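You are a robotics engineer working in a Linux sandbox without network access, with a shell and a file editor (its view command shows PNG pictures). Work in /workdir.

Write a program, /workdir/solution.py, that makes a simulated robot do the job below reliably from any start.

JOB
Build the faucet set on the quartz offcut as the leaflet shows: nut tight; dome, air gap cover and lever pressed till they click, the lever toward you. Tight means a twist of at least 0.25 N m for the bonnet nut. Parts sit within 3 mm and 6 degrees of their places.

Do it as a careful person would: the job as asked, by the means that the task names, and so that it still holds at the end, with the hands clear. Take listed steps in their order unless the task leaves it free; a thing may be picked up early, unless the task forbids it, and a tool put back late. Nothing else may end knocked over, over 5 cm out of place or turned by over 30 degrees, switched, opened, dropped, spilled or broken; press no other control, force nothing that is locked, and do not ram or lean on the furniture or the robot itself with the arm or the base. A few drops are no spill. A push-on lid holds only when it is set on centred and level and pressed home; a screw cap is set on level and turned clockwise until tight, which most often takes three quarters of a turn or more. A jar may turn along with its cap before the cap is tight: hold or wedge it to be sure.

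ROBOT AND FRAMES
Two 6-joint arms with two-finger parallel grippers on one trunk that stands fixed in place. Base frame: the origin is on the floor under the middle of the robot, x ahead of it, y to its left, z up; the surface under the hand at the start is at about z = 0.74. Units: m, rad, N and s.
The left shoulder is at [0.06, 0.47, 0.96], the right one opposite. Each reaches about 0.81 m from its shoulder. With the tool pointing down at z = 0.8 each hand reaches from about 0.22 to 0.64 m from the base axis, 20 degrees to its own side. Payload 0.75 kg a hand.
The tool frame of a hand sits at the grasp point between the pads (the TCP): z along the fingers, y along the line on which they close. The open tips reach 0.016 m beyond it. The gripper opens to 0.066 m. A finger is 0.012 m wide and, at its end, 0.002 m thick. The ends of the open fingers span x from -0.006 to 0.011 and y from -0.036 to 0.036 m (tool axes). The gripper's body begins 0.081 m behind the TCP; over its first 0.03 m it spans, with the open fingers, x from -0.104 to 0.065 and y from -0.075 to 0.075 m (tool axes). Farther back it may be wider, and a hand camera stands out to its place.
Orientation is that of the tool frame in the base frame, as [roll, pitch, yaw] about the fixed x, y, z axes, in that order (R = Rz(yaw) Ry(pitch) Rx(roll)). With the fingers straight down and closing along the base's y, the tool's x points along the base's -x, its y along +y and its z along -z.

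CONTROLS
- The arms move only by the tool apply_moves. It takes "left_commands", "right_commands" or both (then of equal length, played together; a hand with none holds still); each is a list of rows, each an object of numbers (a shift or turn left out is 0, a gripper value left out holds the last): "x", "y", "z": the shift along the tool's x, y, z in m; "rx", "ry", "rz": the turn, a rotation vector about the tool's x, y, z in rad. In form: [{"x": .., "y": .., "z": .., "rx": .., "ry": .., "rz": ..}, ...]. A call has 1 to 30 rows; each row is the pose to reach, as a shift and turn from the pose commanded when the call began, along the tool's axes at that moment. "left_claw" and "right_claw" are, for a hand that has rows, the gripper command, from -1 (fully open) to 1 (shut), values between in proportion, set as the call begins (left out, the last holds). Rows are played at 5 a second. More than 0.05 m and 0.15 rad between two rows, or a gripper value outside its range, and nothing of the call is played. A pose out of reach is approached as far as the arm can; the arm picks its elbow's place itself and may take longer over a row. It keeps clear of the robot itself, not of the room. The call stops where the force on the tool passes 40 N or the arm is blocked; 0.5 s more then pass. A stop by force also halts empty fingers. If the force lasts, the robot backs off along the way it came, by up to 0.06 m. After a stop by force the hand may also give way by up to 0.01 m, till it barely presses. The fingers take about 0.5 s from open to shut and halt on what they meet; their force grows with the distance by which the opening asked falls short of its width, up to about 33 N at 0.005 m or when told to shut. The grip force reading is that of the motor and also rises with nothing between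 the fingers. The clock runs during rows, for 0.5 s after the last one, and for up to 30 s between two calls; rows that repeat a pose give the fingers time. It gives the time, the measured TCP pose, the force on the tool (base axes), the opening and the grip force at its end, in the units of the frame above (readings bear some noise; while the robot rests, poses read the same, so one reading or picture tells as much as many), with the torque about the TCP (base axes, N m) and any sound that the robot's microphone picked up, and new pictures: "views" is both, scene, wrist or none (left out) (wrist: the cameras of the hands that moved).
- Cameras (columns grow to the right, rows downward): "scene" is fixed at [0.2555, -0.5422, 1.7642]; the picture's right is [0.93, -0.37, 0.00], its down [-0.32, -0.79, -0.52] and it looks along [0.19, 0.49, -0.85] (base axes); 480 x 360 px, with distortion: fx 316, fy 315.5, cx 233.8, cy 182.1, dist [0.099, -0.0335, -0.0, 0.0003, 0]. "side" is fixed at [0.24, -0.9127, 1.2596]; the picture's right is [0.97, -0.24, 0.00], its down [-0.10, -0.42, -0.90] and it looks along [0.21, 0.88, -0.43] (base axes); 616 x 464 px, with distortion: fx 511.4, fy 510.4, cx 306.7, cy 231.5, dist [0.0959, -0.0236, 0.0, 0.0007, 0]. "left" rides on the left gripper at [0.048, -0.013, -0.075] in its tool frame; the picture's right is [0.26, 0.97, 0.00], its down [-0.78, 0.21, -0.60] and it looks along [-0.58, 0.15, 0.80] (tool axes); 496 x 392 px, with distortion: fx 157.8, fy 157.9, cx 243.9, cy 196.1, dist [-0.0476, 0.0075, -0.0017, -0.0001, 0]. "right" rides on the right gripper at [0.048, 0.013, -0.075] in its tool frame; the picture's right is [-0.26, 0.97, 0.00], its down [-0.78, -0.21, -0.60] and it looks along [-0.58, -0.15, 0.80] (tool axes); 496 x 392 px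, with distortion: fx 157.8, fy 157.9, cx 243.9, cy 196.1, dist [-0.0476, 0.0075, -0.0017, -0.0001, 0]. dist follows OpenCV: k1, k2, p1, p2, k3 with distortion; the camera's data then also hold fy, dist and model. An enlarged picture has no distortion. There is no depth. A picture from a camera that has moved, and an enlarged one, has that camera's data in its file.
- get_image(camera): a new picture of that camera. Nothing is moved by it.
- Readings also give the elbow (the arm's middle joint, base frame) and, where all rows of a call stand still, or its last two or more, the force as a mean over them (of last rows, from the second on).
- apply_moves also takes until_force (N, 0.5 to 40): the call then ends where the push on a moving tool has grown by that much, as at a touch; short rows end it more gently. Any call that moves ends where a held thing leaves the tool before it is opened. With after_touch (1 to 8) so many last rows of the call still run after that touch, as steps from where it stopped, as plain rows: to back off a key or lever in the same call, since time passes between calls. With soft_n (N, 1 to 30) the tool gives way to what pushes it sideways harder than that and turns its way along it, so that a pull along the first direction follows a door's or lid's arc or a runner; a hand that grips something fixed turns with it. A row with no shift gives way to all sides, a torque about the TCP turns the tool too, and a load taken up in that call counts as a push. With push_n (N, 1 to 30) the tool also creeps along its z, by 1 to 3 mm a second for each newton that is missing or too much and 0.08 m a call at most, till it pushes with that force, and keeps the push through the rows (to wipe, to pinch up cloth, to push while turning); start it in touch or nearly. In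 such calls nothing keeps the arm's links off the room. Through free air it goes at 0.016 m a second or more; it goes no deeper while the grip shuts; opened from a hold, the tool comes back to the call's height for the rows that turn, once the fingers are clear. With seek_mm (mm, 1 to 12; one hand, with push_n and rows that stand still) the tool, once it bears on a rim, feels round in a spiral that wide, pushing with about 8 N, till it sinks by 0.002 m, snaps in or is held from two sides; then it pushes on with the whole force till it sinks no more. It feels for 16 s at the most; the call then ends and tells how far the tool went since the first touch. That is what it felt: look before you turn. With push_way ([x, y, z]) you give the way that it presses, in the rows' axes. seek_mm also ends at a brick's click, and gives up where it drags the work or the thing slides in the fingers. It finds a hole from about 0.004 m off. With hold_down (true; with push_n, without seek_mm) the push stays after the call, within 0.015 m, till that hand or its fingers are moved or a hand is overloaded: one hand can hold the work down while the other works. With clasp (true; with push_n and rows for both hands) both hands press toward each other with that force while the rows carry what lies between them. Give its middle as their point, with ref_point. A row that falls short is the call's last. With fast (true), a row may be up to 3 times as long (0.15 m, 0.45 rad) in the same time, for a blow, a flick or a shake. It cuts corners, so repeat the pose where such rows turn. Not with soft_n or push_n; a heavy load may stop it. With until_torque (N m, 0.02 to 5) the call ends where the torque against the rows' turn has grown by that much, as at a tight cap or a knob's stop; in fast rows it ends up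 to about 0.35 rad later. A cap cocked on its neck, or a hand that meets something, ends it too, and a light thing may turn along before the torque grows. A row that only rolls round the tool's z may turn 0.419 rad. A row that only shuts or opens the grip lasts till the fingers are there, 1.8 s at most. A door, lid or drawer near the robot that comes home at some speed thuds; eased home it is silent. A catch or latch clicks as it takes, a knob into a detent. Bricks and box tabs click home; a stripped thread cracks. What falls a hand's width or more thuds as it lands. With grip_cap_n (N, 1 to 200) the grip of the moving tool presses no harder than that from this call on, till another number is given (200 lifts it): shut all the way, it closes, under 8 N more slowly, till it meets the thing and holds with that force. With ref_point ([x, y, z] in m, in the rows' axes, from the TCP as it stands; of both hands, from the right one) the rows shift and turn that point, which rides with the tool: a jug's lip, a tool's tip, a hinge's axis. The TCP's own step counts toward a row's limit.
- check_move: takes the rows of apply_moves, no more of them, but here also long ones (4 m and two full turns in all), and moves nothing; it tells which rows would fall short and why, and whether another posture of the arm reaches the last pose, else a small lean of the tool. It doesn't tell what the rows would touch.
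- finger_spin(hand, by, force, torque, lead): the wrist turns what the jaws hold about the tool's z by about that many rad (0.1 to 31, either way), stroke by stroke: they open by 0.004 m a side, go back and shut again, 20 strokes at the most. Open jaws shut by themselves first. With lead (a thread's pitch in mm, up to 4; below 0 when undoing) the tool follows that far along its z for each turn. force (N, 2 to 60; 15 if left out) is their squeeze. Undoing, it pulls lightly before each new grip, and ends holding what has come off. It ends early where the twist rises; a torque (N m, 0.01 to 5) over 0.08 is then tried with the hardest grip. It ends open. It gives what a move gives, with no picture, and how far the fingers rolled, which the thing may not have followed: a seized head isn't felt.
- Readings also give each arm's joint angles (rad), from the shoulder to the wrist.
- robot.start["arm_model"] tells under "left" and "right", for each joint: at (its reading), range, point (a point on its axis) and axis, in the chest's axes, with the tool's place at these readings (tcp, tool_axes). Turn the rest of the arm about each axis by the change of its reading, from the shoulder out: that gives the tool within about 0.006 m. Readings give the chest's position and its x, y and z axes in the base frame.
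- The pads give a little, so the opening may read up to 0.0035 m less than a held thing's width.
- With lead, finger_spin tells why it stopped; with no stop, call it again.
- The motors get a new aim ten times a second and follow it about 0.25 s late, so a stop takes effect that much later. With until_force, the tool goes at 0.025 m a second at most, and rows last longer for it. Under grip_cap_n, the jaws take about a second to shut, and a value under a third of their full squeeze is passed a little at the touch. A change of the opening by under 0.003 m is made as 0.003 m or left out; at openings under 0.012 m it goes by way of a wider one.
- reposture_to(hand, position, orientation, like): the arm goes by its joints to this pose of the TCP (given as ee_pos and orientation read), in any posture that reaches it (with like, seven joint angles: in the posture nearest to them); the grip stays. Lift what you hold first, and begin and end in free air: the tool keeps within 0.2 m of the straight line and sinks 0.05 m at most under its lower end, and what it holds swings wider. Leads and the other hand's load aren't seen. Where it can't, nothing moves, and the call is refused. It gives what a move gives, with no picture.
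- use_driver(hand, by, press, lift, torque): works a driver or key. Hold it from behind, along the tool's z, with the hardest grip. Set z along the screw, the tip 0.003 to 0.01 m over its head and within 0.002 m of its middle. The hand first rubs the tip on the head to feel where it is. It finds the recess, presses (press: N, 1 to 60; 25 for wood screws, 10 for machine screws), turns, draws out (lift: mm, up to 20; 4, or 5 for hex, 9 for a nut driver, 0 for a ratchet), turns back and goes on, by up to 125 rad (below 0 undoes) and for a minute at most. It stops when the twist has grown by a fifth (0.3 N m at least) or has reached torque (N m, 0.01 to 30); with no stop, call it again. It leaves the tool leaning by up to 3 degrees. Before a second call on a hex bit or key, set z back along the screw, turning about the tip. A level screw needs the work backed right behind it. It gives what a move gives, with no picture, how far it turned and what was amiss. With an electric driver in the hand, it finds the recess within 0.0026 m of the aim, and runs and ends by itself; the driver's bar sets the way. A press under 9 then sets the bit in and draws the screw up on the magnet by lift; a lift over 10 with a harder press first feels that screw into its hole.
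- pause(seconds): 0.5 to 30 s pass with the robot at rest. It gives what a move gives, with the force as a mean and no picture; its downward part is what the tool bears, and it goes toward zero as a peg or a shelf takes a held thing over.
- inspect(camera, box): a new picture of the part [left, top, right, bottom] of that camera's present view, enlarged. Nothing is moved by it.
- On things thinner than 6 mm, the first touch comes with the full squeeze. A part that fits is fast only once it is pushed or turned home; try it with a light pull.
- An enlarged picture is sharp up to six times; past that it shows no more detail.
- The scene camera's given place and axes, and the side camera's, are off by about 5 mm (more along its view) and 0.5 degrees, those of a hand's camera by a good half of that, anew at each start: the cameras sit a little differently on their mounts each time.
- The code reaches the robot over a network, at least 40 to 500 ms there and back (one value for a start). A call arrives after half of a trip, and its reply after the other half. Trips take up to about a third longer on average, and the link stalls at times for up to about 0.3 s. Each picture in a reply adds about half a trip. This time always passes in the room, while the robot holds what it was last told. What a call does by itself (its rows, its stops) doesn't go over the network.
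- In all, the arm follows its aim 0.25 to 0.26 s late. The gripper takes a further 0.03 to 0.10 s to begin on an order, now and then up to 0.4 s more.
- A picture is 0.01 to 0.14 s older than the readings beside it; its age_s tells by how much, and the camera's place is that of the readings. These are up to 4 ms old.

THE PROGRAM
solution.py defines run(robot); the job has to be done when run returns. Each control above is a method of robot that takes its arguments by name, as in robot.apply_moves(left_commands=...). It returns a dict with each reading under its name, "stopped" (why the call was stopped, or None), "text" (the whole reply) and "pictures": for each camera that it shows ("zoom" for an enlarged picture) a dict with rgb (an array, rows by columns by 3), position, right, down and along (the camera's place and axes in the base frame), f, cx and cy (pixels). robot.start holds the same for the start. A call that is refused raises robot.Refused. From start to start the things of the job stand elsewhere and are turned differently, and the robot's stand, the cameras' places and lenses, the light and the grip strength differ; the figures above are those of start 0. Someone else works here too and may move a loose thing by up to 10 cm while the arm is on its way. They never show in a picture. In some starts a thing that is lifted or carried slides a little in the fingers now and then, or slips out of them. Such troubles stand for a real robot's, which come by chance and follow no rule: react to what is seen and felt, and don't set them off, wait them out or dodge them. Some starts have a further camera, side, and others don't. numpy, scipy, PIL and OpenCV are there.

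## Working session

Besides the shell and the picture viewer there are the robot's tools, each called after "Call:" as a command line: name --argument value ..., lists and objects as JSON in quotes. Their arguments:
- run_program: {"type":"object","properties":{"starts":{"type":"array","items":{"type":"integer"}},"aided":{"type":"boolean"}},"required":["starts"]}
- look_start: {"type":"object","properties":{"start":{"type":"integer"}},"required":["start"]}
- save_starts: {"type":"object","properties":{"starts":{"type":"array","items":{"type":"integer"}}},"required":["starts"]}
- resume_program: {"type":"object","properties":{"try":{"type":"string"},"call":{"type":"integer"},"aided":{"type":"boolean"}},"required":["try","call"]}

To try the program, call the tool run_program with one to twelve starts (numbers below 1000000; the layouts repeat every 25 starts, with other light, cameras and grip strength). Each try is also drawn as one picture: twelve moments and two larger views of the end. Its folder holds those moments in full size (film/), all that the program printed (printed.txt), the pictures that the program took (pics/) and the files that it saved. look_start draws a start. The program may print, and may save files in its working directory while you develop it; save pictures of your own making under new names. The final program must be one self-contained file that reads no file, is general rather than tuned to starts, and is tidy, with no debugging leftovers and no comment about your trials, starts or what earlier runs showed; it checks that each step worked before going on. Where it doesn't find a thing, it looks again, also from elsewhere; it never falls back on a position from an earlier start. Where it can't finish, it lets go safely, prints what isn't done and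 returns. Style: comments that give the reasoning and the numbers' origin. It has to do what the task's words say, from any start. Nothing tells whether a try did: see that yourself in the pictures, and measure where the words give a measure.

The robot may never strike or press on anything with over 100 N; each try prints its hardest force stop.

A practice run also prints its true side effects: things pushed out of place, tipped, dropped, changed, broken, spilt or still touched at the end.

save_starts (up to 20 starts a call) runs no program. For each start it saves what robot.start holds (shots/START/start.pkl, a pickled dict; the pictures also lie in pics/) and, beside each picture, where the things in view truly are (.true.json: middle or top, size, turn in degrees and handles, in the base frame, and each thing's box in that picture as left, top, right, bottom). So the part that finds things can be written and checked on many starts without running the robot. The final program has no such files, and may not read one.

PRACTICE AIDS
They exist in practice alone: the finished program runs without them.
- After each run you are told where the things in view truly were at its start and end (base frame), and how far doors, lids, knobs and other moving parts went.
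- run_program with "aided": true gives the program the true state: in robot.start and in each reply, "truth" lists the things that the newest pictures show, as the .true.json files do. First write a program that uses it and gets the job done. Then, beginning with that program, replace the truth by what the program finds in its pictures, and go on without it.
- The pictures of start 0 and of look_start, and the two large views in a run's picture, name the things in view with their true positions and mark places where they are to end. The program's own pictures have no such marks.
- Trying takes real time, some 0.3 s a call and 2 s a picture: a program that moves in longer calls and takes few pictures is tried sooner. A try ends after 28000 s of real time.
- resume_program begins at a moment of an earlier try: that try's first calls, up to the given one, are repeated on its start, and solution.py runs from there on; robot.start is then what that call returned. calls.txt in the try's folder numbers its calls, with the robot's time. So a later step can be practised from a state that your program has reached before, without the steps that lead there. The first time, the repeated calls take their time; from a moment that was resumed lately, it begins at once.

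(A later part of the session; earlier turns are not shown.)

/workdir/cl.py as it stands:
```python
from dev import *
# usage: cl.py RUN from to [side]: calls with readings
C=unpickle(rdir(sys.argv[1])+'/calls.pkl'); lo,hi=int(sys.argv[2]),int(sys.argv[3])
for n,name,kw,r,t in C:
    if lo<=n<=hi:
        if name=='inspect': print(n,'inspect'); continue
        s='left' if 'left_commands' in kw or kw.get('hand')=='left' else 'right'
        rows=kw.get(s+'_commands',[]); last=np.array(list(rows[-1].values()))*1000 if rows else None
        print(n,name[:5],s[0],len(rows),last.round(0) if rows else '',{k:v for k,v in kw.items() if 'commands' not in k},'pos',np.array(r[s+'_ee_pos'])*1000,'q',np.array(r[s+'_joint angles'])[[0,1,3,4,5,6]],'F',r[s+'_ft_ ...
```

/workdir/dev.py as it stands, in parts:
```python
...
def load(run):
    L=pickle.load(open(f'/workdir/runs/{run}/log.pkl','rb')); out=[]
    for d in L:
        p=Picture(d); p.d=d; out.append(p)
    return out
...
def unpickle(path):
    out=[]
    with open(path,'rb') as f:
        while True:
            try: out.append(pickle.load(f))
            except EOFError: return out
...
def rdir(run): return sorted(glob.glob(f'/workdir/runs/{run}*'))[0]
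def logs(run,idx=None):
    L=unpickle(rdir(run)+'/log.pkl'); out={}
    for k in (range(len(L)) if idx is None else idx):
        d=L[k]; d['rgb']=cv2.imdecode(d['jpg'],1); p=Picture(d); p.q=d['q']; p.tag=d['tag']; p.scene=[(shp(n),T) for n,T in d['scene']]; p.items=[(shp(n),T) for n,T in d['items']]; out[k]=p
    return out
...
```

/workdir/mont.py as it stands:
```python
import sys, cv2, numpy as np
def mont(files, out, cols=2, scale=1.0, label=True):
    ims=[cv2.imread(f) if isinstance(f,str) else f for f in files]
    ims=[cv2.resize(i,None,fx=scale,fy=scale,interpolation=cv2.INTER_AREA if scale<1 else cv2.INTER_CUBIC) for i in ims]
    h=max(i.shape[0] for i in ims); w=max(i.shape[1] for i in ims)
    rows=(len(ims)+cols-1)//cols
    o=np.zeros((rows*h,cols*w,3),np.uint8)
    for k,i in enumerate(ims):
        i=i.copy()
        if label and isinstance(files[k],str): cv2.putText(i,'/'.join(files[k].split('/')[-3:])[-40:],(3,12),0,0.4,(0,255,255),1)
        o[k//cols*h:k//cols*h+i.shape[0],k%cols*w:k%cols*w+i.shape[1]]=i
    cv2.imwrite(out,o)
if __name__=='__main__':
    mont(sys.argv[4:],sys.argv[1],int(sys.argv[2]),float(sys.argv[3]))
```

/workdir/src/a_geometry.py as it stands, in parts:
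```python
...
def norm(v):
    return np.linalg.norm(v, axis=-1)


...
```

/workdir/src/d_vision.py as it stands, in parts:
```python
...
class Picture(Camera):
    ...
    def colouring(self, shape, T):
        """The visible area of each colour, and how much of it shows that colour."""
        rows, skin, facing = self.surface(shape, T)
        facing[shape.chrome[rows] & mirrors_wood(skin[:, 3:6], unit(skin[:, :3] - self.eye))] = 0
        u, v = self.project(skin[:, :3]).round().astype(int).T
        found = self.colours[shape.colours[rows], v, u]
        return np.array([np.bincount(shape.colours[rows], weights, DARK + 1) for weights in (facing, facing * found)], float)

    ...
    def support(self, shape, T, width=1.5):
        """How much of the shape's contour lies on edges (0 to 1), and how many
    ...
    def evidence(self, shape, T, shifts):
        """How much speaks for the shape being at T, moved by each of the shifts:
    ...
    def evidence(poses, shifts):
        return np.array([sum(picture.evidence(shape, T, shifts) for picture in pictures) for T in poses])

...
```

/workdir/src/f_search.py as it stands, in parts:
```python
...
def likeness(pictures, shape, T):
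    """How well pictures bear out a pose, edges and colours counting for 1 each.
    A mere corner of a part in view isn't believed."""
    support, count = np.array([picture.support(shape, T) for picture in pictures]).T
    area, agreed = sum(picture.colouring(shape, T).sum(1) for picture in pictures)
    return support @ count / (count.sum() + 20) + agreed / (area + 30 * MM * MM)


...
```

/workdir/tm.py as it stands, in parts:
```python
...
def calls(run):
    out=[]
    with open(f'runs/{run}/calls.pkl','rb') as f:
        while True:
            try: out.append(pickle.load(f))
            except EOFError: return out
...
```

```bash
cd /workdir; for r in runs/01[4-9]_* runs/02*; do [ -f $r/notes.txt ] && grep -A12 "TROUBLE what=stopped.*left the tool" $r/notes.txt | grep -E "TROUBLE what=stopped|found" | head -2 | cut -c1-150 | sed "s|^|${r#runs/} |"; done
```

```text
015_start125 [159] TROUBLE what=stopped in row 4 (right hand): the held thing left the tool; the commanded pose is now the measured one
015_start125 [165]    found shape=NUT like=1.63 next=[-0.26] T=[-120.5 -277.   -41.3    0.6    9.5]
015_start134 [176] TROUBLE what=stopped in row 9 (left hand): the held thing left the tool; the commanded pose is now the measured one
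015_start134 [182]    found shape=SPOUT like=1.25 next=[-0.18 -0.19 -0.84] T=[100.  355.8 -34.2  19.2 165.1]
015_start141 [204] TROUBLE what=stopped in row 4 (right hand): the held thing left the tool; the commanded pose is now the measured one
015_start141 [210]    found shape=SPOUT like=1.11 next=[-1.75 0.48 0.09] T=[-186.5   81.4  -49.9   89.7  -85.4]
020_start181 [337] TROUBLE what=stopped in row 4 (left hand): the held thing left the tool; the commanded pose is now the measured one
020_start181 [345]    found shape=NUT like=1.49 ev=31.92 next=[] T=[-104.  -146.6  -42.2    3.5 -104.9]
020_start182 [693] TROUBLE what=stopped in row 11 (right hand): the held thing left the tool; the commanded pose is now the measured one
020_start182 [700]    found shape=LEVER like=1.37 ev=17.59 next=[1.11 1.05] T=[ -96.8 -233.6  -45.3   21.5  -98.8]
020_start186 [82] TROUBLE what=stopped in row 6 (right hand): the held thing left the tool; the commanded pose is now the measured one
020_start186 [90]    found shape=BASE_RING like=1.53 ev=29.27 next=[] T=[-75.4 213.1 -42.6   5.9  -0.2]
021_start205 [154] TROUBLE what=stopped in row 10 (left hand): the held thing left the tool; the commanded pose is now the measured one
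021_start205 [161]    found shape=SPOUT like=1.19 ev=20.98 next=[] T=[ 81.3 319.2 -30.3  15.8 -54.9]
021_start207 [621] TROUBLE what=stopped in row 6 (right hand): the held thing left the tool; the commanded pose is now the measured one
021_start207 [765] TROUBLE what=stopped in row 6 (right hand): the held thing left the tool; the commanded pose is now the measured one
021_start214 [155] TROUBLE what=stopped in row 10 (left hand): the held thing left the tool; the commanded pose is now the measured one
021_start214 [162]    found shape=SPOUT like=1.16 ev=18.78 next=[0.80] T=[105.1 328.7 -30.2  15.1 -14.6]
021_start215 [292] TROUBLE what=stopped in row 4 (right hand): the held thing left the tool; the commanded pose is now the measured one
021_start215 [299]    found shape=NUT like=1.62 ev=37.50 next=[] T=[-119.4 -271.3  -42.8    0.7  145.5]
021_start217 [155] TROUBLE what=stopped in row 10 (left hand): the held thing left the tool; the commanded pose is now the measured one
021_start217 [162]    found shape=SPOUT like=1.12 ev=18.47 next=[1.03] T=[ 118.4  328.8  -38.1   21.5 -141.5]
021_start221 [411] TROUBLE what=stopped in row 7 (right hand): the held thing left the tool; the commanded pose is now the measured one
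021_start221 [418]    found shape=CARTRIDGE like=1.13 ev=10.19 next=[0.89 0.80] T=[-101.2  -55.4  -39.3   89.3   -4.8]
021_start222 [490] TROUBLE what=stopped in row 6 (right hand): the held thing left the tool; the commanded pose is now the measured one
021_start222 [516] TROUBLE what=stopped in row 6 (right hand): the held thing left the tool; the commanded pose is now the measured one
021_start223 [169] TROUBLE what=stopped in row 7 (left hand): the held thing left the tool; the commanded pose is now the measured one
021_start223 [176]    found shape=SPOUT like=1.15 ev=16.45 next=[] T=[ 76.1 260.7 -38.   89.5 -33.8]
025_start227 [87] TROUBLE what=stopped in row 5 (left hand): the held thing left the tool; the commanded pose is now the measured one
025_start227 [94]    found shape=BASE_RING like=1.36 ev=29.85 next=[] T=[-50.  197.9 -42.   14.6  24.7]
025_start233 [733] TROUBLE what=stopped in row 6 (right hand): the held thing left the tool; the commanded pose is now the measured one
025_start236 [147] TROUBLE what=stopped in row 20 (right hand): the held thing left the tool; the commanded pose is now the measured one
```

```bash
cd /workdir; timeout 100 python cl.py 025_start236 143 150 | cut -c1-420; ls runs/025_start236 runs/025_start236/film | head -40; sed -n 146,149p runs/025_start236/calls.txt | cut -c1-300
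```

```text
143 apply r 2 [ 1.  2.  2. -8.  3. -1.] {} pos [314.9   8.6 757.4] q [ 1.019  0.855  1.272  0.211  0.916 -1.211] F [-2.1, -3.2, 3.3] M [0.02, -0.05, -0.08] w 0.0659  []
144 apply r 4 [0. 0. 0. 0. 0. 0.] {'grip_cap_n': 200, 'right_claw': 1.0} pos [314.2   8.7 757.4] q [ 1.021  0.855  1.272  0.215  0.92  -1.216] F [-2.6, -6.0, 3.5] M [0.07, -0.05, 0.04] w 0.0509  []
145 apply r 7 [-11.  -7. -45.  31. -10.  -0.] {} pos [314.2   7.4 785.5] q [ 1.019  0.801  1.271  0.202  0.979 -1.197] F [0.6, -0.6, -5.0] M [0.16, -0.01, 0.06] w 0.0509  []
146 inspect
147 apply r 21 [ 190. -126. -153.  346.   43. 1533.] {} pos [ 530.6 -111.3  928.1] q [ 0.674  0.731  0.913 -0.068  1.257  0.145] F [-6.1, -4.4, -2.1] M [0.08, -0.05, 0.04] w 0.0 stopped in row 20 (right hand): the held thing left the tool; the commanded pose is now the measured one ['stopped in row 20 (right hand): the held thing left the tool; the commanded pose is now the measured one']
148 apply r 2 [ 0. -0.  0. -0. -0.  0.] {} pos [ 530.6 -111.2  928.2] q [ 0.674  0.731  0.913 -0.068  1.257  0.145] F [-5.2, -4.9, -0.8] M [0.07, -0.07, -0.02] w 0.0  []
149 apply r 8 [-15.  -1. -51.  -4. -25.   0.] {} pos [ 531.5 -110.3  980.9] q [ 0.674  0.712  0.777 -0.065  1.386  0.136] F [-14.0, -11.3, -4.6] M [0.13, -0.03, -0.02] w 0.0  []
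150 repos r 0  {'hand': 'right', 'position': [0.5315, -0.11030000000000001, 0.9809], 'orientation': [-3.114, 0.274, -2.599]} pos [ 531.2 -110.5  974.2] q [ 0.674  0.723  0.777 -0.065  1.388  0.136] F [0.8, 0.6, 3.6] M [0.03, 0.04, 0.02] w 0.0  []
runs/025_start236:
calls.pkl
calls.txt
cp_done0.pkl
cp_ready.pkl
film
film.png
log.pkl
notes.txt
pics
printed.txt
solution.py
start.pkl

runs/025_start236/film:
00_0s.png
01_23s.png
02_52s.png
03_74s.png
04_104s.png
05_138s.png
06_205s.png
07_257s.png
08_327s.png
09_385s.png
10_477s.png
11_577s.png
146 350.0 s inspect
147 357.2 s apply_moves
148 358.4 s apply_moves
149 360.9 s apply_moves
```

```bash
cd /workdir; for r in runs/025_* runs/021_*; do echo "${r#runs/}: $(grep -E 'mounted cartridge' $r/notes.txt | tail -1 | sed 's/.*ev=//') | $(grep -E 'mounted lever' $r/notes.txt | tail -1 | sed 's/.*ev=//')"; done; awk -F'[][]' '$2>=640 && $2<=690' runs/025_start225/notes.txt | cut -c1-170
```

```text
025_start225: 17.89 T=[ 0.  -0.6 51.  -0.1  0.1 -0.1] | 16.17 T=[  0.7   0.2 106.5   1.4   0.1  -3.8]
025_start227: 18.79 T=[ 0.5 -0.5 51.2  0.1 -0.2  1.4] | 21.97 T=[  0.9  -0.7 106.8  -0.6  -0.4  -2.3]
025_start232: 16.81 T=[ 0.2 -0.2 51.  -0.1 -0.5  1. ] | 16.46 T=[  0.4  -0.1 106.7   0.7   0.2  -0.2]
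025_start233: 17.94 T=[ 0.5 -0.5 51.6  0.3 -0.3  1.6] | 16.88 T=[  0.7   0.  107.1  -2.1  -0.1   4.5]
025_start234: 18.03 T=[-0.8  0.3 50.7 -0.  -0.2 -1.5] | 15.97 T=[  1.   -0.2 105.2  -1.1   1.   -2.1]
025_start236:  | 
025_start237: 17.15 T=[ 0.5  0.3 51.2  0.3  0.2  1.6] | 15.80 T=[  0.6   0.2 106.7   1.    0.4   0.7]
025_start239: 18.77 T=[ 0.1 -0.6 51.6  0.4 -0.3  0.6] | 21.02 T=[ -0.3   0.1 107.7  -0.4   0.7   0.8]
025_start244: 15.69 T=[ 1.3  0.2 50.7  0.1 -0.1  0.4] | 15.86 T=[  0.5   1.  106.5   1.3   0.4  -0.5]
025_start246: 20.42 T=[-0.3 -0.4 51.   0.5 -0.1  0.2] | 15.39 T=[ -0.1  -0.2 107.1  -0.4   0.2  -1.7]
025_start248: 17.55 T=[-0.1 -0.6 51.1  0.2  0.   0.4] | 17.22 T=[  0.8   0.  106.   -0.3   0.9  -2.4]
021_start205: 15.56 T=[ 0.2 -0.2 50.2 -0.3 -0.  -0.5] | 21.32 T=[ -0.5   0.6 107.5   1.4   1.3  -3.3]
021_start207: 16.89 T=[ 0.4  0.8 50.9 -0.   0.2 -1. ] | 
021_start214:  | 
021_start215: 18.86 T=[ 1.1  0.1 51.  -0.4  0.  -1.1] | 20.55 T=[  0.7  -0.2 107.4  -0.9   0.2  -1.1]
021_start217: 17.10 T=[ 0.2  0.9 50.5 -0.2  0.4 -0.1] | 19.67 T=[  0.7  -0.1 107.4  -0.9  -0.1  -3. ]
021_start218: 19.61 T=[-0.3  0.3 51.6  0.  -0.2  2.3] | 22.67 T=[ -0.1  -0.8 107.5  -0.8  -0.1   2.3]
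021_start220: 17.91 T=[-0.1 -0.2 50.6  0.   0.2  0.1] | 21.39 T=[  0.    0.3 107.8  -0.1   0.1   0.1]
021_start221:  | 
021_start222: 17.33 T=[ 0.3 -0.3 51.4  0.3 -0.3  2. ] | 21.27 T=[  0.8  -0.7 107.2  -0.7  -0.3   0.2]
021_start223:  | 
021_start224: 19.66 T=[-0.  -0.4 51.4  0.2 -0.3  0.5] | 16.33 T=[  0.5  -0.2 106.4  -0.4   0.6   3.3]
[640] at grasp off=[-0.1 -0.1 -0.8  2.4  0.3  1.6]
[641] gripped width=20.70 wanted=20.00 force=9.50
[646] #204 seat spout ev=12.24 slab=[-0.4 -0.2 -0.4  1.   1.4  1.1]
[648] #205 seat spout ev=12.01 slab=[ 0.8  0.5 -0.1  2.1  1.3 -1.2]
[648] #206 mounted spout ev=8.25 T=[ 2.1  0.3 12.6  0.6 -1.1  0.1]
[648] #207 mounted spout ev=8.25 T=[ 2.1  0.3 12.6  0.6 -1.1  0.1]
[653]    found shape=LEVER like=1.35 ev=22.22 next=[0.83 1.04] T=[  84.7 -215.2  -31.9    1.     0.5]
[653] #208 identify missing=[]
[653] #209 identify missing=[]
[653]    plan legs=[(right  30 29 [0.00 0.00] 0 1.70 1.90)]
[653]    plan legs=[(right  30 29 [0.00 0.00] 0 1.70 1.90)]
[655] #210 sight lever ev=14.95 like=1.45 off=[  1.2   1.4   0.9  36.8 -42.6   1.1]
[657] #211 sight lever ev=14.68 like=1.35 off=[-0.   0.4 -0.2 26.2 12.  -0.2]
[663] at grasp off=[-0.4 -0.7 -0.4 -3.8  0.1 -0.9]
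[664] gripped width=37.00 wanted=39.00 force=33.20
[666] #212 held lever ev=14.78 off=[-0.9  0.3 -0.9 17.  -1.7 17.6] w=37.00
[666]    plan legs=[(right  32 29 [-110.00 -317.00] -105 0.00 1.20) (right  37 37 [0.00 0.00] 0 1.20 1.20)]
[668] #213 held lever ev=14.54 off=[ -0.    0.9  -0.5 -33.6  -5.2 -12.3] w=37.00
[670] put off=[-0.3 -0.4  3.1 -2.  -2.4 -0.9]
[671] put off=[-0.2 -0.2  2.7 -2.1 -4.1 -1.9]
[672] put off=[-0.1 -0.1  2.6 -2.1 -4.  -2.9]
[678]    found shape=LEVER like=1.21 ev=12.75 next=[1.09 1.08 0.86] T=[ -95.8 -275.1  -44.5   25.6 -102. ]
[678] #214 identify missing=[]
[678] #215 identify missing=[]
[678]    plan legs=[(right  54 37 [0.00 0.00] 0 1.70 1.30)]
[678]    plan legs=[(right  54 37 [0.00 0.00] 0 1.70 1.30)]
[681] #216 sight lever ev=7.41 like=1.31 off=[   0.3   -2.2   -1.7  -63.8 -146.9   -0.6]
[683] #217 sight lever ev=7.67 like=1.22 off=[  0.9  -0.2   1.3 -37.2  -5.   48.2]
[686] at grasp off=[-0.4  0.1  0.2  1.  -4.1 -4.5]
[687] gripped width=37.00 wanted=39.00 force=33.20
[689] #218 held lever ev=9.00 off=[-0.  -0.2 -1.  -9.  35.1 22.6] w=37.00
[689]    plan legs=[(right  57 38 [0.00 0.00] 0 0.00 1.30)]
```

```bash
cd /workdir; awk -F'[][]' '$2>=690 && $2<=735' runs/025_start225/notes.txt | cut -c1-150; echo; awk -F'[][]' '$2>=580 && $2<=625' runs/025_start233/notes.txt | cut -c1-150
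```

```text
[691] #219 held lever ev=8.78 off=[ -1.3  -0.2   2.6  14.4 -65.8  24.7] w=37.00
[691] #220 seat lever ev=6.83 slab=[-1.   0.4  0.1  0.9 -2.1 -5.6]
[693] settled off=[-0.4  0.6  0.3  1.7  3.   2.2]
[694] down z=124.00 off=[ 1.  -0.9 -2.4 -0.   0.4 -1.7] F=[6.  8.5 3.8]
[695] down z=120.00 off=[ 1.1 -0.9  1.4  3.6 -0.4 -4.6] F=[-0.6 -1.6  1.1]
[696] down z=116.00 off=[ 1.8  0.1  4.   4.9 -9.5 -3.3] F=[7.5 9.9 8.8]
[697] #221 held lever ev=8.61 off=[-0.1 -0.2  0.1 -1.9 -5.4  9.6] w=37.00
[697] #222 seat lever ev=5.60 slab=[-0.1  0.  -0.5 -0.7  0.8  2.5]
[698] #223 held lever ev=8.43 off=[-0.1 -0.2  0.1 -0.2 -1.7  5. ] w=37.00
[698] #224 seat lever ev=5.66 slab=[-0.4 -0.1 -0.5 -1.4  2.6  3.1]
[703] wiggled stalls=1 before=119.53 after=114.30
[704] down z=103.00 off=[  1.1  -0.7   4.4   6.9 -12.6   1.2] F=[3.3 2.  6.2]
[705] press N=6.00 z=132.43 F=[10.5 13.6  6.8] w=36.90
[706] press N=12.00 z=132.44 F=[ 9.9 10.1  9.6] w=36.90
[707] press N=18.00 z=132.45 F=[ 7.6  6.4 10.8] w=37.00
[708] press N=24.00 z=131.84 F=[ 4.6  2.2 14.7] w=37.00
[713] #225 seat lever ev=8.87 slab=[ 0.1 -1.1 -0.3 -0.7 -0.7 -3.1]
[715] #226 seat lever ev=8.96 slab=[ 0.9  0.5 -0.4  0.3  0.1  0.2]
[715] #227 mounted lever ev=16.45 T=[  0.5  -0.1 107.9   1.   -0.3  -2.9]
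[715] #228 mounted lever ev=16.45 T=[  0.5  -0.1 107.9   1.   -0.3  -2.9]
[717] #229 sight lever ev=14.73 like=1.30 off=[ -1.2  -0.3   0.2 -28.5 -14.8 -10.9]
[719] #230 sight lever ev=14.88 like=1.34 off=[ 0.1 -0.1 -0.2 -7.7  2.   2.9]
[722] at grasp off=[-0.5  0.2 -1.5 -3.4 -1.1 -0.9]
[724] press N=8 z=151.84 F=[7.1 5.7 8. ] w=16.10
[725] press N=16 z=151.31 F=[ 2.2  1.  11.7] w=16.20
[726]    -> stopped=None heard=snap
[726] press N=24 z=150.70 F=[ 8.1  6.6 19.1] w=16.60
[730] #231 seat lever ev=9.37 slab=[-0.6 -0.3 -0.1 -0.9 -0.9  3.4]
[732] #232 seat lever ev=8.34 slab=[ 0.6 -0.2 -0.2 -0.8  0.3 -7.6]
[732] #233 mounted lever ev=16.17 T=[  0.7   0.2 106.5   1.4   0.1  -3.8]
[732] #234 mounted lever ev=16.17 T=[  0.7   0.2 106.5   1.4   0.1  -3.8]
[732] CHECKPOINT done7 clock=1317.40 cpu=163.06 MB=326

[580] #203 held lever ev=11.03 off=[ 1.3 -1.  -3.8 55.3 46.1  6.4] w=35.80
[580]    plan legs=[(right  36 32 [0.00 0.00] 0 0.00 1.30)]
[582] #204 held lever ev=10.53 off=[ -0.4  -0.3   0.1 -35.6 -55.6 -62.4] w=35.50
[582] #205 seat lever ev=6.96 slab=[-0.3  0.2 -0.1 -0.1  0.9 -1.9]
[584] settled off=[ 0.2 -0.8  0.  -0.4 -0.1 -2.3]
[585] down z=124.00 off=[ 1.5  0.3 -1.7 -3.3 -7.  -5.9] F=[5.9 4.6 5.3]
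[586] down z=120.00 off=[  2.    0.1  -0.3   7.3 -11.    2.6] F=[ 7.6  7.4 -3.2]
[587] down z=116.00 off=[ 2.2  0.2  3.6 10.8 -0.7 -6.7] F=[ -7.8 -10.8  -1.3]
[588] #206 held lever ev=9.31 off=[ 0.2  0.1  0.2  2.3  6.1 -3.7] w=35.50
[588] #207 seat lever ev=6.25 slab=[-0.6  0.2  0.   0.1 -0.2 -0. ]
[589] down z=103.00 off=[  2.9   0.7   7.6  12.  -14.5  -2. ] F=[ 5.8  5.1 11.2]
[590] #208 held lever ev=9.98 off=[  0.8   0.3  -0.6  -8.8  22.6 -21.2] w=35.50
[590] #209 seat lever ev=6.85 slab=[-0.   0.1  0.1 -1.8  1.5  1.9]
[595] wiggled stalls=1 before=110.38 after=108.55
[596] press N=6.00 z=129.35 F=[-4.5 -5.6  0.6] w=35.40
[597] press N=12.00 z=129.16 F=[11.9 11.8 11.4] w=35.40
[598] press N=18.00 z=128.98 F=[ 7.5  7.4 13. ] w=35.40
[599]    -> stopped=None heard=snap
[599] press N=24.00 z=127.41 F=[ 4.1  2.4 14.2] w=35.80
[604] #210 seat lever ev=9.40 slab=[-0.2 -1.1 -0.  -0.7 -0.1 -0.8]
[606] #211 seat lever ev=9.86 slab=[ 0.8  0.1 -0.2  1.1 -0.2 -0.8]
[606] #212 mounted lever ev=16.88 T=[  0.7   0.  107.1  -2.1  -0.1   4.5]
[606] #213 mounted lever ev=16.88 T=[  0.7   0.  107.1  -2.1  -0.1   4.5]
[606] CHECKPOINT done7 clock=1106.00 cpu=165.02 MB=353
[610]    found shape=COVER like=1.43 ev=17.44 next=[0.83 0.86 0.80] T=[ 131.6 -416.7  -30.2    0.7   -6.2]
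[610] #214 identify missing=[]
[610] #215 identify missing=[]
[610]    plan legs=[(right  11 11 [-205.00 80.00] 75 0.00 0.00) (left  21 21 [0.00 95.00] 14 0.10 0.40)]
[612] #216 sight air gap cover ev=11.36 like=1.38 off=[  0.4  -0.8   0.  -12.4  -5.2   5. ]
[614] #217 sight air gap cover ev=12.44 like=1.36 off=[ 0.1 -0.   0.2  0.3 -0.4 21.2]
[618] at grasp off=[-0.5  0.9 -0.9 -1.   1.3  4.3]
[619] gripped width=42.80 wanted=45.00 force=32.70
[621] #218 held air gap cover ev=12.59 off=[-0.7 -0.3 -1.2  7.  -6.7 -5.1] w=42.80
[621]    plan legs=[(right  11 11 [-205.00 80.00] 75 0.00 0.00) (left  21 21 [0.00 95.00] 14 0.10 0.40)]
[621]    risky risk=0.30 aside=[False False] tight=[26.2 13.9]
[624] #219 held air gap cover ev=11.37 off=[-0.   0.  -0.   1.  -0.5  3.6] w=42.80
```

```bash
cd /workdir; cat > t33.py <<'EOF'
from dev import *
import collections
res=collections.defaultdict(list)
for r in sys.argv[1:]:
    L=unpickle(rdir(r)+'/log.pkl'); idx=[k for k,d in enumerate(L) if ' mounted' in d['tag']]
    # pairs: consecutive indices
    pairs=[]; 
    for k in idx:
        if pairs and pairs[-1][-1]==k-1 and len(pairs[-1])<2: pairs[-1].append(k)
        else: pairs.append([k])
    pairs=[p for p in pairs if len(p)==2]
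    seen=collections.Counter()
    for pr in pairs:
        name=L[pr[0]]['tag'].split('mounted ')[1]; seen[name]+=1
        if seen[name]>2: continue
        P=list(logs(r,pr).values()); sh,T=P[0].items[0]
        sup,cnt=np.array([p.support(sh,T) for p in P]).T; area,ag=sum(p.colouring(sh,T).sum(1) for p in P)
        print(r[-3:],pr[0],name.replace(' ','_'),'%.2f %.2f %.2f %.1f %.0f'%(likeness(P,sh,T),sup@cnt/(cnt.sum()+20),ag/(area+30e-6),sum(p.evidence(sh,T,np.zeros((1,3)))[0] for p in P),T[2,3]*1000),flush=True)
EOF
(timeout 550 python t33.py 025_start225 025_start227 025_start232 025_start233 025_start234 025_start236 > v/l1.txt &  timeout 550 python t33.py 025_start237 025_start239 025_start244 025_start246 025_start248 > v/l2.txt; wait); cat v/l1.txt v/l2.txt | sort -k3,3 -k4,4n | awk '{n[$3]++; if(n[$3]<=4) print; last[$3]=$0} END{print "--max"; for(k in last) print last[k]}'
```

```text
234 226 air_gap_cover 1.16 0.39 0.78 11.7 1
232 264 air_gap_cover 1.20 0.45 0.75 14.0 1
237 241 air_gap_cover 1.25 0.43 0.83 12.6 2
237 247 air_gap_cover 1.25 0.43 0.82 13.3 1
244 43 base_ring 0.71 0.33 0.38 11.4 0
225 43 base_ring 0.73 0.37 0.36 13.9 -0
233 63 base_ring 0.73 0.36 0.38 11.6 0
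239 43 base_ring 0.74 0.38 0.36 13.6 -0
244 123 cartridge 1.27 0.34 0.93 15.7 51
232 127 cartridge 1.30 0.37 0.93 16.8 51
237 113 cartridge 1.30 0.37 0.93 17.2 51
225 118 cartridge 1.31 0.38 0.93 17.9 51
244 195 dome 1.40 0.55 0.85 20.2 91
237 185 dome 1.42 0.57 0.85 18.6 92
239 175 dome 1.42 0.55 0.86 18.7 92
233 197 dome 1.43 0.59 0.84 19.6 92
234 207 lever 1.15 0.35 0.80 16.0 105
232 239 lever 1.17 0.41 0.76 16.5 107
232 233 lever 1.18 0.42 0.76 17.5 108
244 214 lever 1.18 0.36 0.81 15.9 108
236 63 lower_bearing_ring 0.56 0.22 0.34 5.4 59
236 58 lower_bearing_ring 0.64 0.26 0.38 5.4 61
244 56 lower_bearing_ring 1.42 0.50 0.92 8.6 10
246 62 lower_bearing_ring 1.42 0.53 0.89 10.0 10
237 128 nut 1.34 0.61 0.73 25.9 73
244 138 nut 1.35 0.55 0.80 24.4 72
248 128 nut 1.36 0.56 0.80 24.7 73
225 133 nut 1.39 0.56 0.84 25.4 73
234 245 soap_pump 0.91 0.11 0.80 0.9 -45
248 256 soap_pump 1.03 0.22 0.81 5.5 -30
244 272 soap_pump 1.06 0.19 0.87 5.3 -31
227 264 soap_pump 1.07 0.22 0.85 5.8 -31
244 86 spout 0.86 0.25 0.61 12.6 15
232 101 spout 0.93 0.32 0.61 13.0 14
237 75 spout 0.94 0.34 0.60 11.6 14
244 92 spout 0.94 0.28 0.66 12.0 12
237 94 upper_bearing_ring 1.37 0.51 0.85 13.2 62
246 111 upper_bearing_ring 1.38 0.54 0.84 14.0 63
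248 98 upper_bearing_ring 1.39 0.55 0.84 13.0 62
232 114 upper_bearing_ring 1.40 0.57 0.83 13.1 63
--max
246 140 nut 1.49 0.65 0.85 28.2 73
246 125 cartridge 1.36 0.41 0.95 20.4 51
227 251 air_gap_cover 1.44 0.50 0.94 14.8 1
233 295 soap_pump 1.15 0.24 0.91 5.6 -32
239 56 lower_bearing_ring 1.49 0.55 0.94 9.8 11
246 43 base_ring 0.90 0.46 0.45 14.2 0
234 81 spout 1.18 0.41 0.77 13.5 12
227 99 upper_bearing_ring 1.46 0.56 0.90 13.3 63
248 198 lever 1.30 0.40 0.90 18.5 108
227 184 dome 1.53 0.67 0.87 20.8 92
```

```bash
cd /workdir; s(){ echo "== $1"; awk -F'[][]' -v a=$2 -v b=$3 '$2>=a && $2<=b' runs/025_start$1/notes.txt | grep -v identify | cut -c1-165; }; s 225 160 226; s 248 138 162; s 232 598 622; s 225 615 627; s 225 752 772
```

```text
== 225
[160] #62 sight spout ev=13.47 like=1.24 off=[ -0.6  -0.2   0.4  -1.3   5.8 -12.4]
[162] #63 sight spout ev=13.85 like=1.25 off=[-0.2  0.3 -0.2  5.8  2.9 -2. ]
[164] at grasp off=[-0.2 -0.6 -0.2 -2.4  2.4 -2.3]
[165] gripped width=52.60 wanted=54.00 force=33.50
[167] #64 held spout ev=12.55 off=[  1.6  -0.9   0.2  17.3 -85.5  23.8] w=52.60
[167]    plan legs=[(left  46 38 [0.00 0.00] -135 0.00 2.90)]
[167]    plan legs=[(left  46 38 [0.00 0.00] -135 0.00 2.90)]
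[169] #65 held spout ev=14.53 off=[  3.9  -2.8  -0.9  47.8 -35.3 -39. ] w=50.50
[169] #66 seat spout ev=9.90 slab=[ 0.1  0.  -0.4  0.9 -0.2 -0. ]
[174] settled off=[-0.8 -0.1 -2.4  1.1  0.5 -2. ]
[175] down z=76.00 off=[-0.6 -1.  -1.8 -9.6  5.   2.8] F=[ 4.3 -6.2  4.8]
[176] down z=72.00 off=[-0.9 -1.4  2.  -3.8 -1.4 -3.6] F=[-5.   3.8  4.2]
[177] down z=68.00 off=[-0.1 -2.6  5.8 -8.7 -9.6 -1.9] F=[ 4.3 -5.5  8.5]
[178] TROUBLE what=the spout isn't properly between the fingers
[181] #67 held spout ev=15.29 off=[  1.6   0.1  -1.5 -17.2  29.  -21.7] w=49.90
[181]    plan legs=[(left  36 38 [0.00 0.00] -135 0.00 5.30)]
[181]    plan legs=[(left  36 38 [0.00 0.00] -135 0.00 5.30)]
[183] #68 held spout ev=14.43 off=[-0.   0.1  0.   1.2 -0.3  1. ] w=49.90
[183] #69 seat spout ev=10.90 slab=[-0.1  0.1 -0.5  0.4 -0.1  0.7]
[187] settled off=[ 0.   0.7 -0.7 -2.6  4.4  5. ]
[188] down z=76.00 off=[-1.4 -0.4 -2.3  5.1  1.5 -6.4] F=[ 2.1 -1.2  4.2]
[189] down z=72.00 off=[-0.8 -0.8  1.7  0.8  1.8  0.5] F=[ 1.1 -1.1  5. ]
[190] down z=68.00 off=[  0.8  -2.2   5.6  -9.6 -10.8  -1.6] F=[ 6.7 -8.   8.9]
[191] #70 held spout ev=14.38 off=[ 2.4 -0.5 -2.7  9.3 43.1 -7.3] w=49.30
[191] #71 seat spout ev=8.71 slab=[ 0.   0.7  0.1  1.8 -1.7  1.5]
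[192] #72 held spout ev=13.97 off=[ 2.4 -0.4 -2.7  7.8 44.1 -7.3] w=49.30
[192] #73 seat spout ev=8.72 slab=[ 0.1  0.2  0.2  2.  -1.4  0.3]
[199] wiggled stalls=1 before=74.70 after=73.98
[200] #74 held spout ev=14.48 off=[  1.9  -0.4  -1.9   5.5  44.  -10.3] w=49.00
[200] #75 seat spout ev=9.66 slab=[ 0.3  0.   0.   1.8 -2.1  1.1]
[207] wiggled stalls=2 before=74.93 after=58.62
[208] down z=56.76 off=[ 1.8  2.   1.6 -2.3 -0.1  7.3] F=[-11.3  13.3   1. ]
[209] down z=45.52 off=[  3.5   0.6   4.8 -11.4 -11.3   6.3] F=[ 6.  -4.1  6.4]
[210] #76 held spout ev=15.31 off=[  1.2  -1.   -1.   17.3 -11.9 -13.7] w=47.90
[210] #77 seat spout ev=8.70 slab=[ 0.4  1.  -0.1  2.1 -0.1 -1.8]
[220] wiggled stalls=3 before=50.77 after=41.89
[221] down z=34.28 off=[ 0.3  0.9  0.6 -7.8 -2.1  0.4] F=[ 5.  -3.4  4.6]
[222] down z=23.04 off=[ 0.5  0.9 -2.4 -2.4  4.2 -0.3] F=[0.8 1.  2.5]
[223] down z=11.80 off=[ 0.6  0.7  0.6 -2.4  5.7  7.6] F=[ 2.8 -1.9  4. ]
[224] press N=5.00 z=66.75 F=[ 5.5 -5.5  3.3] w=47.40
[225] press N=10.00 z=66.99 F=[ 0.  -0.1  4.5] w=47.40
[226] press N=15.00 z=67.16 F=[ 4.4 -4.5  8.5] w=47.40
== 248
[141]    found shape=SPOUT like=1.23 ev=20.11 next=[0.80] T=[ 87.8 290.7 -31.   15.9 -33.3]
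[141]    plan legs=[(left  35 37 [0.00 0.00] -119 1.20 2.40)]
[141]    plan legs=[(left  35 37 [0.00 0.00] -119 1.20 2.40)]
[143] #60 sight spout ev=13.50 like=1.33 off=[-0.6  1.4 -0.5 -5.6  5.6  2. ]
[145] #61 sight spout ev=13.90 like=1.33 off=[ 0.  -0.3  0.2 -0.9  0.7 -0.1]
[150] at grasp off=[-0.6  0.7 -1.4  1.7  4.3 -2.1]
[151] gripped width=50.00 wanted=54.00 force=30.90
[151] TROUBLE what=the spout isn't properly between the fingers
[158]    found shape=SPOUT like=1.25 ev=20.47 next=[0.82 0.84] T=[ 83.4 285.4 -31.4  16.4 -36.9]
[158]    plan legs=[(left  57 51 [0.00 0.00] -165 1.70 3.00)]
[158]    plan legs=[(left  57 51 [0.00 0.00] -165 1.70 3.00)]
[160] #64 sight spout ev=14.26 like=1.25 off=[-0.6  1.   0.1 -6.6 14.7  2.5]
[162] #65 sight spout ev=12.64 like=1.23 off=[-0.   0.1 -0.  -1.2 -0.2  1.2]
== 232
[599] #204 seat spout ev=13.30 slab=[-0.3 -0.4  0.4  1.9  1.1  1.1]
[601] #205 seat spout ev=11.15 slab=[-0.2  1.1  0.4  0.6  2.3 -7. ]
[601] #206 mounted spout ev=7.84 T=[ 2.1 -0.6 14.7 -0.2 -1.2  0.2]
[601] #207 mounted spout ev=7.84 T=[ 2.1 -0.6 14.7 -0.2 -1.2  0.2]
[605]    found shape=LEVER like=1.23 ev=16.33 next=[0.84] T=[ 131.2 -145.8  -37.5    1.5  104.7]
[605]    plan legs=[(right makeshift 37 35 [-119.00 -274.00] -119 3.10 1.50) (right  37 37 [0.00 0.00] 0 1.20 1.20)]
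[607] #210 sight lever ev=13.87 like=1.36 off=[ 0.3  0.7 -0.3 19.  -5.   9.1]
[609] #211 sight lever ev=15.37 like=1.35 off=[-0.1 -0.3  0.3 -5.1  8.4 -1. ]
[611] at grasp off=[-0.6 -0.   0.8 -1.   6.4 -0.3]
[612] gripped width=6.20 wanted=16.20 force=33.20
[612] TROUBLE what=the lever isn't properly between the fingers
[617] #212 seat spout ev=14.01 slab=[ 0.1 -0.5  0.2 -0.3  0.6 -5.4]
[619] #213 seat spout ev=12.60 slab=[-0.5  0.7  0.1  1.6  2.7 14. ]
[619] #214 mounted spout ev=8.50 T=[ 2.9 -0.7 13.9  0.2 -2.2  0.1]
[619] #215 mounted spout ev=8.50 T=[ 2.9 -0.7 13.9  0.2 -2.2  0.1]
== 225
[615] #190 seat dome ev=10.89 slab=[ 0.1 -0.3 -0.  -3.  -1.6 -3.1]
[617] #191 seat dome ev=8.94 slab=[-0.3 -0.6 -0.2  0.1  2.5  2.4]
[617] #192 mounted dome ev=20.22 T=[ 0.   0.  91.1 -0.6  1.5 89.4]
[617] #193 mounted dome ev=20.22 T=[ 0.   0.  91.1 -0.6  1.5 89.4]
[617] CHECKPOINT done6 clock=1118.50 cpu=145.54 MB=326
[621]    found shape=LEVER like=1.17 ev=19.26 next=[0.83] T=[  86.6 -214.9  -33.2    2.1   -0. ]
[621]    plan legs=[(right  31 29 [0.00 0.00] 0 1.10 1.50)]
[621]    plan legs=[(right  31 29 [0.00 0.00] 0 1.10 1.50)]
[623] #196 sight lever ev=9.05 like=1.32 off=[  0.7   0.9  -0.5  43.6 -38.1 -17.4]
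[625] #197 sight lever ev=8.62 like=1.18 off=[  7.7   4.7  -3.8 101.3 -39.8  -9.9]
[625] TROUBLE what=the lever has been moved
== 225
[758]    found shape=COVER like=1.38 ev=18.27 next=[] T=[-207.7   80.3  -44.2    2.3  -19.6]
[758]    plan legs=[(left  20 21 [0.00 95.00] -45 0.10 0.40)]
[760] #243 sight air gap cover ev=0.49 like=0.04 off=[-1.6 -0.3  0.8 13.9 10.5 20.9]
[760] TROUBLE what=the air gap cover isn't where it was
[764] #244 seat spout ev=9.90 slab=[-1.7 -0.1  0.9 -0.2  1.9  2.2]
[766] #245 seat spout ev=11.30 slab=[ 1.9  0.7 -0.1  0.1 -1.2  2.4]
[766] #246 mounted spout ev=7.83 T=[ 3.2  0.3 13.2 -0.2 -1.6  0.5]
[766] #247 mounted spout ev=7.83 T=[ 3.2  0.3 13.2 -0.2 -1.6  0.5]
[770]    found shape=COVER like=1.43 ev=6.96 next=[0.94 1.06 0.94] T=[-282.7  122.5  -42.7    1.6   24.5]
[770]    plan legs=[(left  21 21 [0.00 95.00] 119 0.10 0.40)]
[772] #250 sight air gap cover ev=12.48 like=1.41 off=[  0.5  -1.8  -2.  -24.9 -12.9 -41. ]
```

```bash
cd /workdir; cat > t34.py <<'EOF'
from dev import *
for r in sorted(glob.glob('runs/025_*'))+sorted(glob.glob('runs/021_*')):
    C=unpickle(r+'/calls.pkl'); out=[]
    for k,(n,name,kw,rep,t) in enumerate(C):
        if kw.get('grip_cap_n')==12:
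            s='left' if 'left_commands' in kw else 'right'; j=k+1; Ms=[]; rows=0
            while j<len(C) and s+'_claw' not in C[j][2] and C[j][1]!='inspect':
                Ms.append(np.array(C[j][3][s+'_moment'])); j+=1
            out.append('w%.1f n%d Mz%.2f M%.2f'%(rep[s+'_width']*1000,len(Ms),max(abs(m[2]) for m in Ms),max(norm(m) for m in Ms)))
    print(r[-3:],' | '.join(out))
EOF
timeout 300 python t34.py; grep -h "swivel" runs/025_*/notes.txt | awk '{print $3,$4}' | sort | uniq -c | sort -k3 | awk '{printf "%s %s %s; ", $1,$2,$3}'
```

```text
225 w52.2 n7 Mz0.27 M0.38 | w20.7 n1 Mz0.13 M0.16 | w20.7 n1 Mz0.08 M0.20 | w23.1 n7 Mz0.19 M0.28
227 w53.6 n2 Mz0.18 M0.30 | w20.7 n1 Mz0.23 M0.28 | w20.7 n1 Mz0.21 M0.22 | w23.3 n5 Mz0.14 M0.28 | w23.3 n3 Mz0.14 M0.18
232 w20.7 n2 Mz0.15 M0.27 | w20.7 n3 Mz0.19 M0.26 | w23.1 n6 Mz0.12 M0.37 | w21.6 n5 Mz0.15 M0.31 | w20.7 n1 Mz0.04 M0.14
233 w20.6 n1 Mz0.06 M0.12 | w23.4 n6 Mz0.12 M0.28
234 w20.6 n1 Mz0.15 M0.20 | w20.6 n9 Mz2.33 M4.95
236 
237 w53.6 n1 Mz0.26 M0.30 | w20.6 n2 Mz0.12 M0.17 | w23.2 n5 Mz0.14 M0.37 | w20.6 n2 Mz0.23 M0.24 | w23.2 n1 Mz0.09 M0.10
239 w23.1 n3 Mz0.15 M0.40 | w20.7 n1 Mz0.20 M0.22
244 w20.7 n3 Mz0.20 M0.36 | w20.7 n2 Mz0.27 M0.28
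246 w20.7 n3 Mz0.18 M0.28 | w23.1 n4 Mz0.15 M0.21 | w20.7 n1 Mz0.07 M0.07
248 w51.8 n2 Mz0.16 M0.65 | w20.6 n2 Mz0.15 M0.22 | w23.1 n9 Mz0.14 M0.29 | w23.1 n1 Mz0.13 M0.15 | w20.6 n2 Mz0.16 M0.21
205 w53.4 n1 Mz0.13 M0.38 | w20.6 n1 Mz0.12 M0.19 | w23.5 n2 Mz0.11 M0.17 | w23.4 n2 Mz0.15 M0.20 | w20.6 n2 Mz0.25 M0.28
207 w20.8 n4 Mz0.17 M0.22
214 
215 w23.4 n4 Mz0.10 M0.36 | w23.1 n3 Mz0.14 M0.21
217 w53.5 n4 Mz0.13 M0.38 | w20.7 n4 Mz0.23 M0.27 | w23.1 n4 Mz0.12 M0.36 | w23.1 n1 Mz0.06 M0.14 | w20.7 n2 Mz0.21 M0.28
218 w53.5 n4 Mz0.21 M0.36 | w20.7 n1 Mz0.07 M0.17 | w23.2 n4 Mz0.12 M0.27 | w20.7 n3 Mz0.07 M0.18
220 w23.1 n4 Mz0.19 M0.26 | w23.1 n3 Mz0.03 M0.08 | w20.8 n2 Mz0.32 M0.34
221 
222 w23.1 n4 Mz0.73 M1.41 | w20.7 n2 Mz0.18 M0.27 | w23.1 n1 Mz0.12 M0.20
223 
224 w53.7 n4 Mz0.22 M0.38 | w20.8 n2 Mz0.20 M0.23 | w22.1 n4 Mz1.43 M2.58 | w20.8 n3 Mz0.22 M0.27
1 arm=right turn=-1.09; 1 arm=right turn=-1.57; 1 arm=right turn=-102.93; 1 arm=right turn=-104.59; 1 arm=right turn=-104.81; 1 arm=right turn=-115.42; 1 arm=right turn=-29.19; 1 arm=right turn=-4.27; 1 arm=right turn=-84.59; 1 arm=right turn=-91.63; 1 arm=right turn=-94.37; 1 arm=right turn=-94.89; 1 arm=right turn=-94.98; 1 arm=right turn=-95.09; 1 arm=right turn=-95.30; 1 arm=right turn=-95.39; 1 arm=right turn=-95.45; 1 arm=right turn=-95.51; 1 arm=right turn=-96.32; 1 arm=right turn=-96.35; 1 arm=right turn=-96.55; 1 arm=right turn=-96.56; 1 arm=right turn=-96.57; 1 arm=right turn=-96.62; 1 arm=right turn=-96.65; 1 arm=right turn=-96.69; 1 arm=right turn=-96.72; 2 arm=right turn=-96.73; 1 arm=right turn=-97.10; 1 arm=right turn=-98.95; 1 arm=right turn=1.60; 1 arm=left turn=1.77; 1 arm=left turn=1.89; 1 arm=left turn=1.96; 1 arm=left turn=104.18; 1 arm=left turn=14.79; 1 arm=left turn=2.20; 1 arm=left turn=2.27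; 1 arm=left turn=2.38; 1 arm=left turn=2.75; 1 arm=left turn=26.67; 1 arm=right turn=3.00; 1 arm=right turn=3.77; 1 arm=left turn=34.11; 1 arm=right turn=4.17; 1 arm=right turn=4.58; 1 arm=left turn=43.57; 1 arm=left turn=59.83; 1 arm=right turn=6.47; 1 arm=right turn=93.16; 1 arm=right turn=96.65; 1 arm=left turn=97.86; 
```

```bash
cd /workdir; cat > t35.py <<'EOF'
from dev import *
for r in sys.argv[1:]:
    L=unpickle(rdir(r)+'/log.pkl'); idx=[k for k,d in enumerate(L) if d['tag'].endswith('mounted nut')]
    idx=[k for k in idx if k-1 not in idx and k+1 not in idx][::4]
    print(r[-3:],' '.join('%.2f'%likeness([p],*p.items[0]) for p in logs(r,idx).values()))
EOF
timeout 500 python t35.py 025_start225 025_start227 025_start232 025_start233 025_start234 025_start237 025_start239 025_start244 025_start246 025_start248; sed -n 1,60p src/b_shapes.py | grep -n -i "chrome\|class\|colour" ; cat x/full.py; cat mk.py
```

```text
225 1.15 1.11 1.10 1.16
227 1.18 1.16 1.15 1.20 1.19
232 1.19 1.16 1.13 1.20
233 1.16 1.19 1.16 1.22 1.17
234 1.17 1.25 1.26
237 1.25 1.25 1.23 1.28
239 1.15 1.13 1.13 1.16
244 1.15 1.14 1.14 1.16 1.15
246 1.26 1.33 1.26
248 1.24 1.23 1.21 1.30
6:COLOURS = {"white": WHITE, "brass": BRASS, "blue": BLUE, "red": RED, "dark": DARK}
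31:class Turned:
_run, _mount, _prepare = run, Hands.mount, Hands.prepare
def mount(self, part, only_aside=False):
    _mount(self, part, only_aside); checkpoint(self, f"done{self.parts.index(part)}" + "r" * all(p.mounted for p in self.parts) + "a" * only_aside)
def prepare(self):
    _prepare(self); checkpoint(self, "ready")
Hands.mount, Hands.prepare = mount, prepare
def run(robot):
    _run(Spy(robot))
import sys,glob,re
s=''.join(open(f).read() for f in sorted(glob.glob('/workdir/src/*.py')))
if len(sys.argv)==1:
    s=re.sub(r'(?m)^ *(for picture in pictures: |if aside: )?note\(.*\n','',s)
    assert 'note(' not in s and 'truth(' not in s
for f in sys.argv[1:]: s+='\n\n'+open(f).read()
compile(s,'solution.py','exec')
open('/workdir/solution.py','w').write(s); print(len(s.splitlines()),'lines')
```

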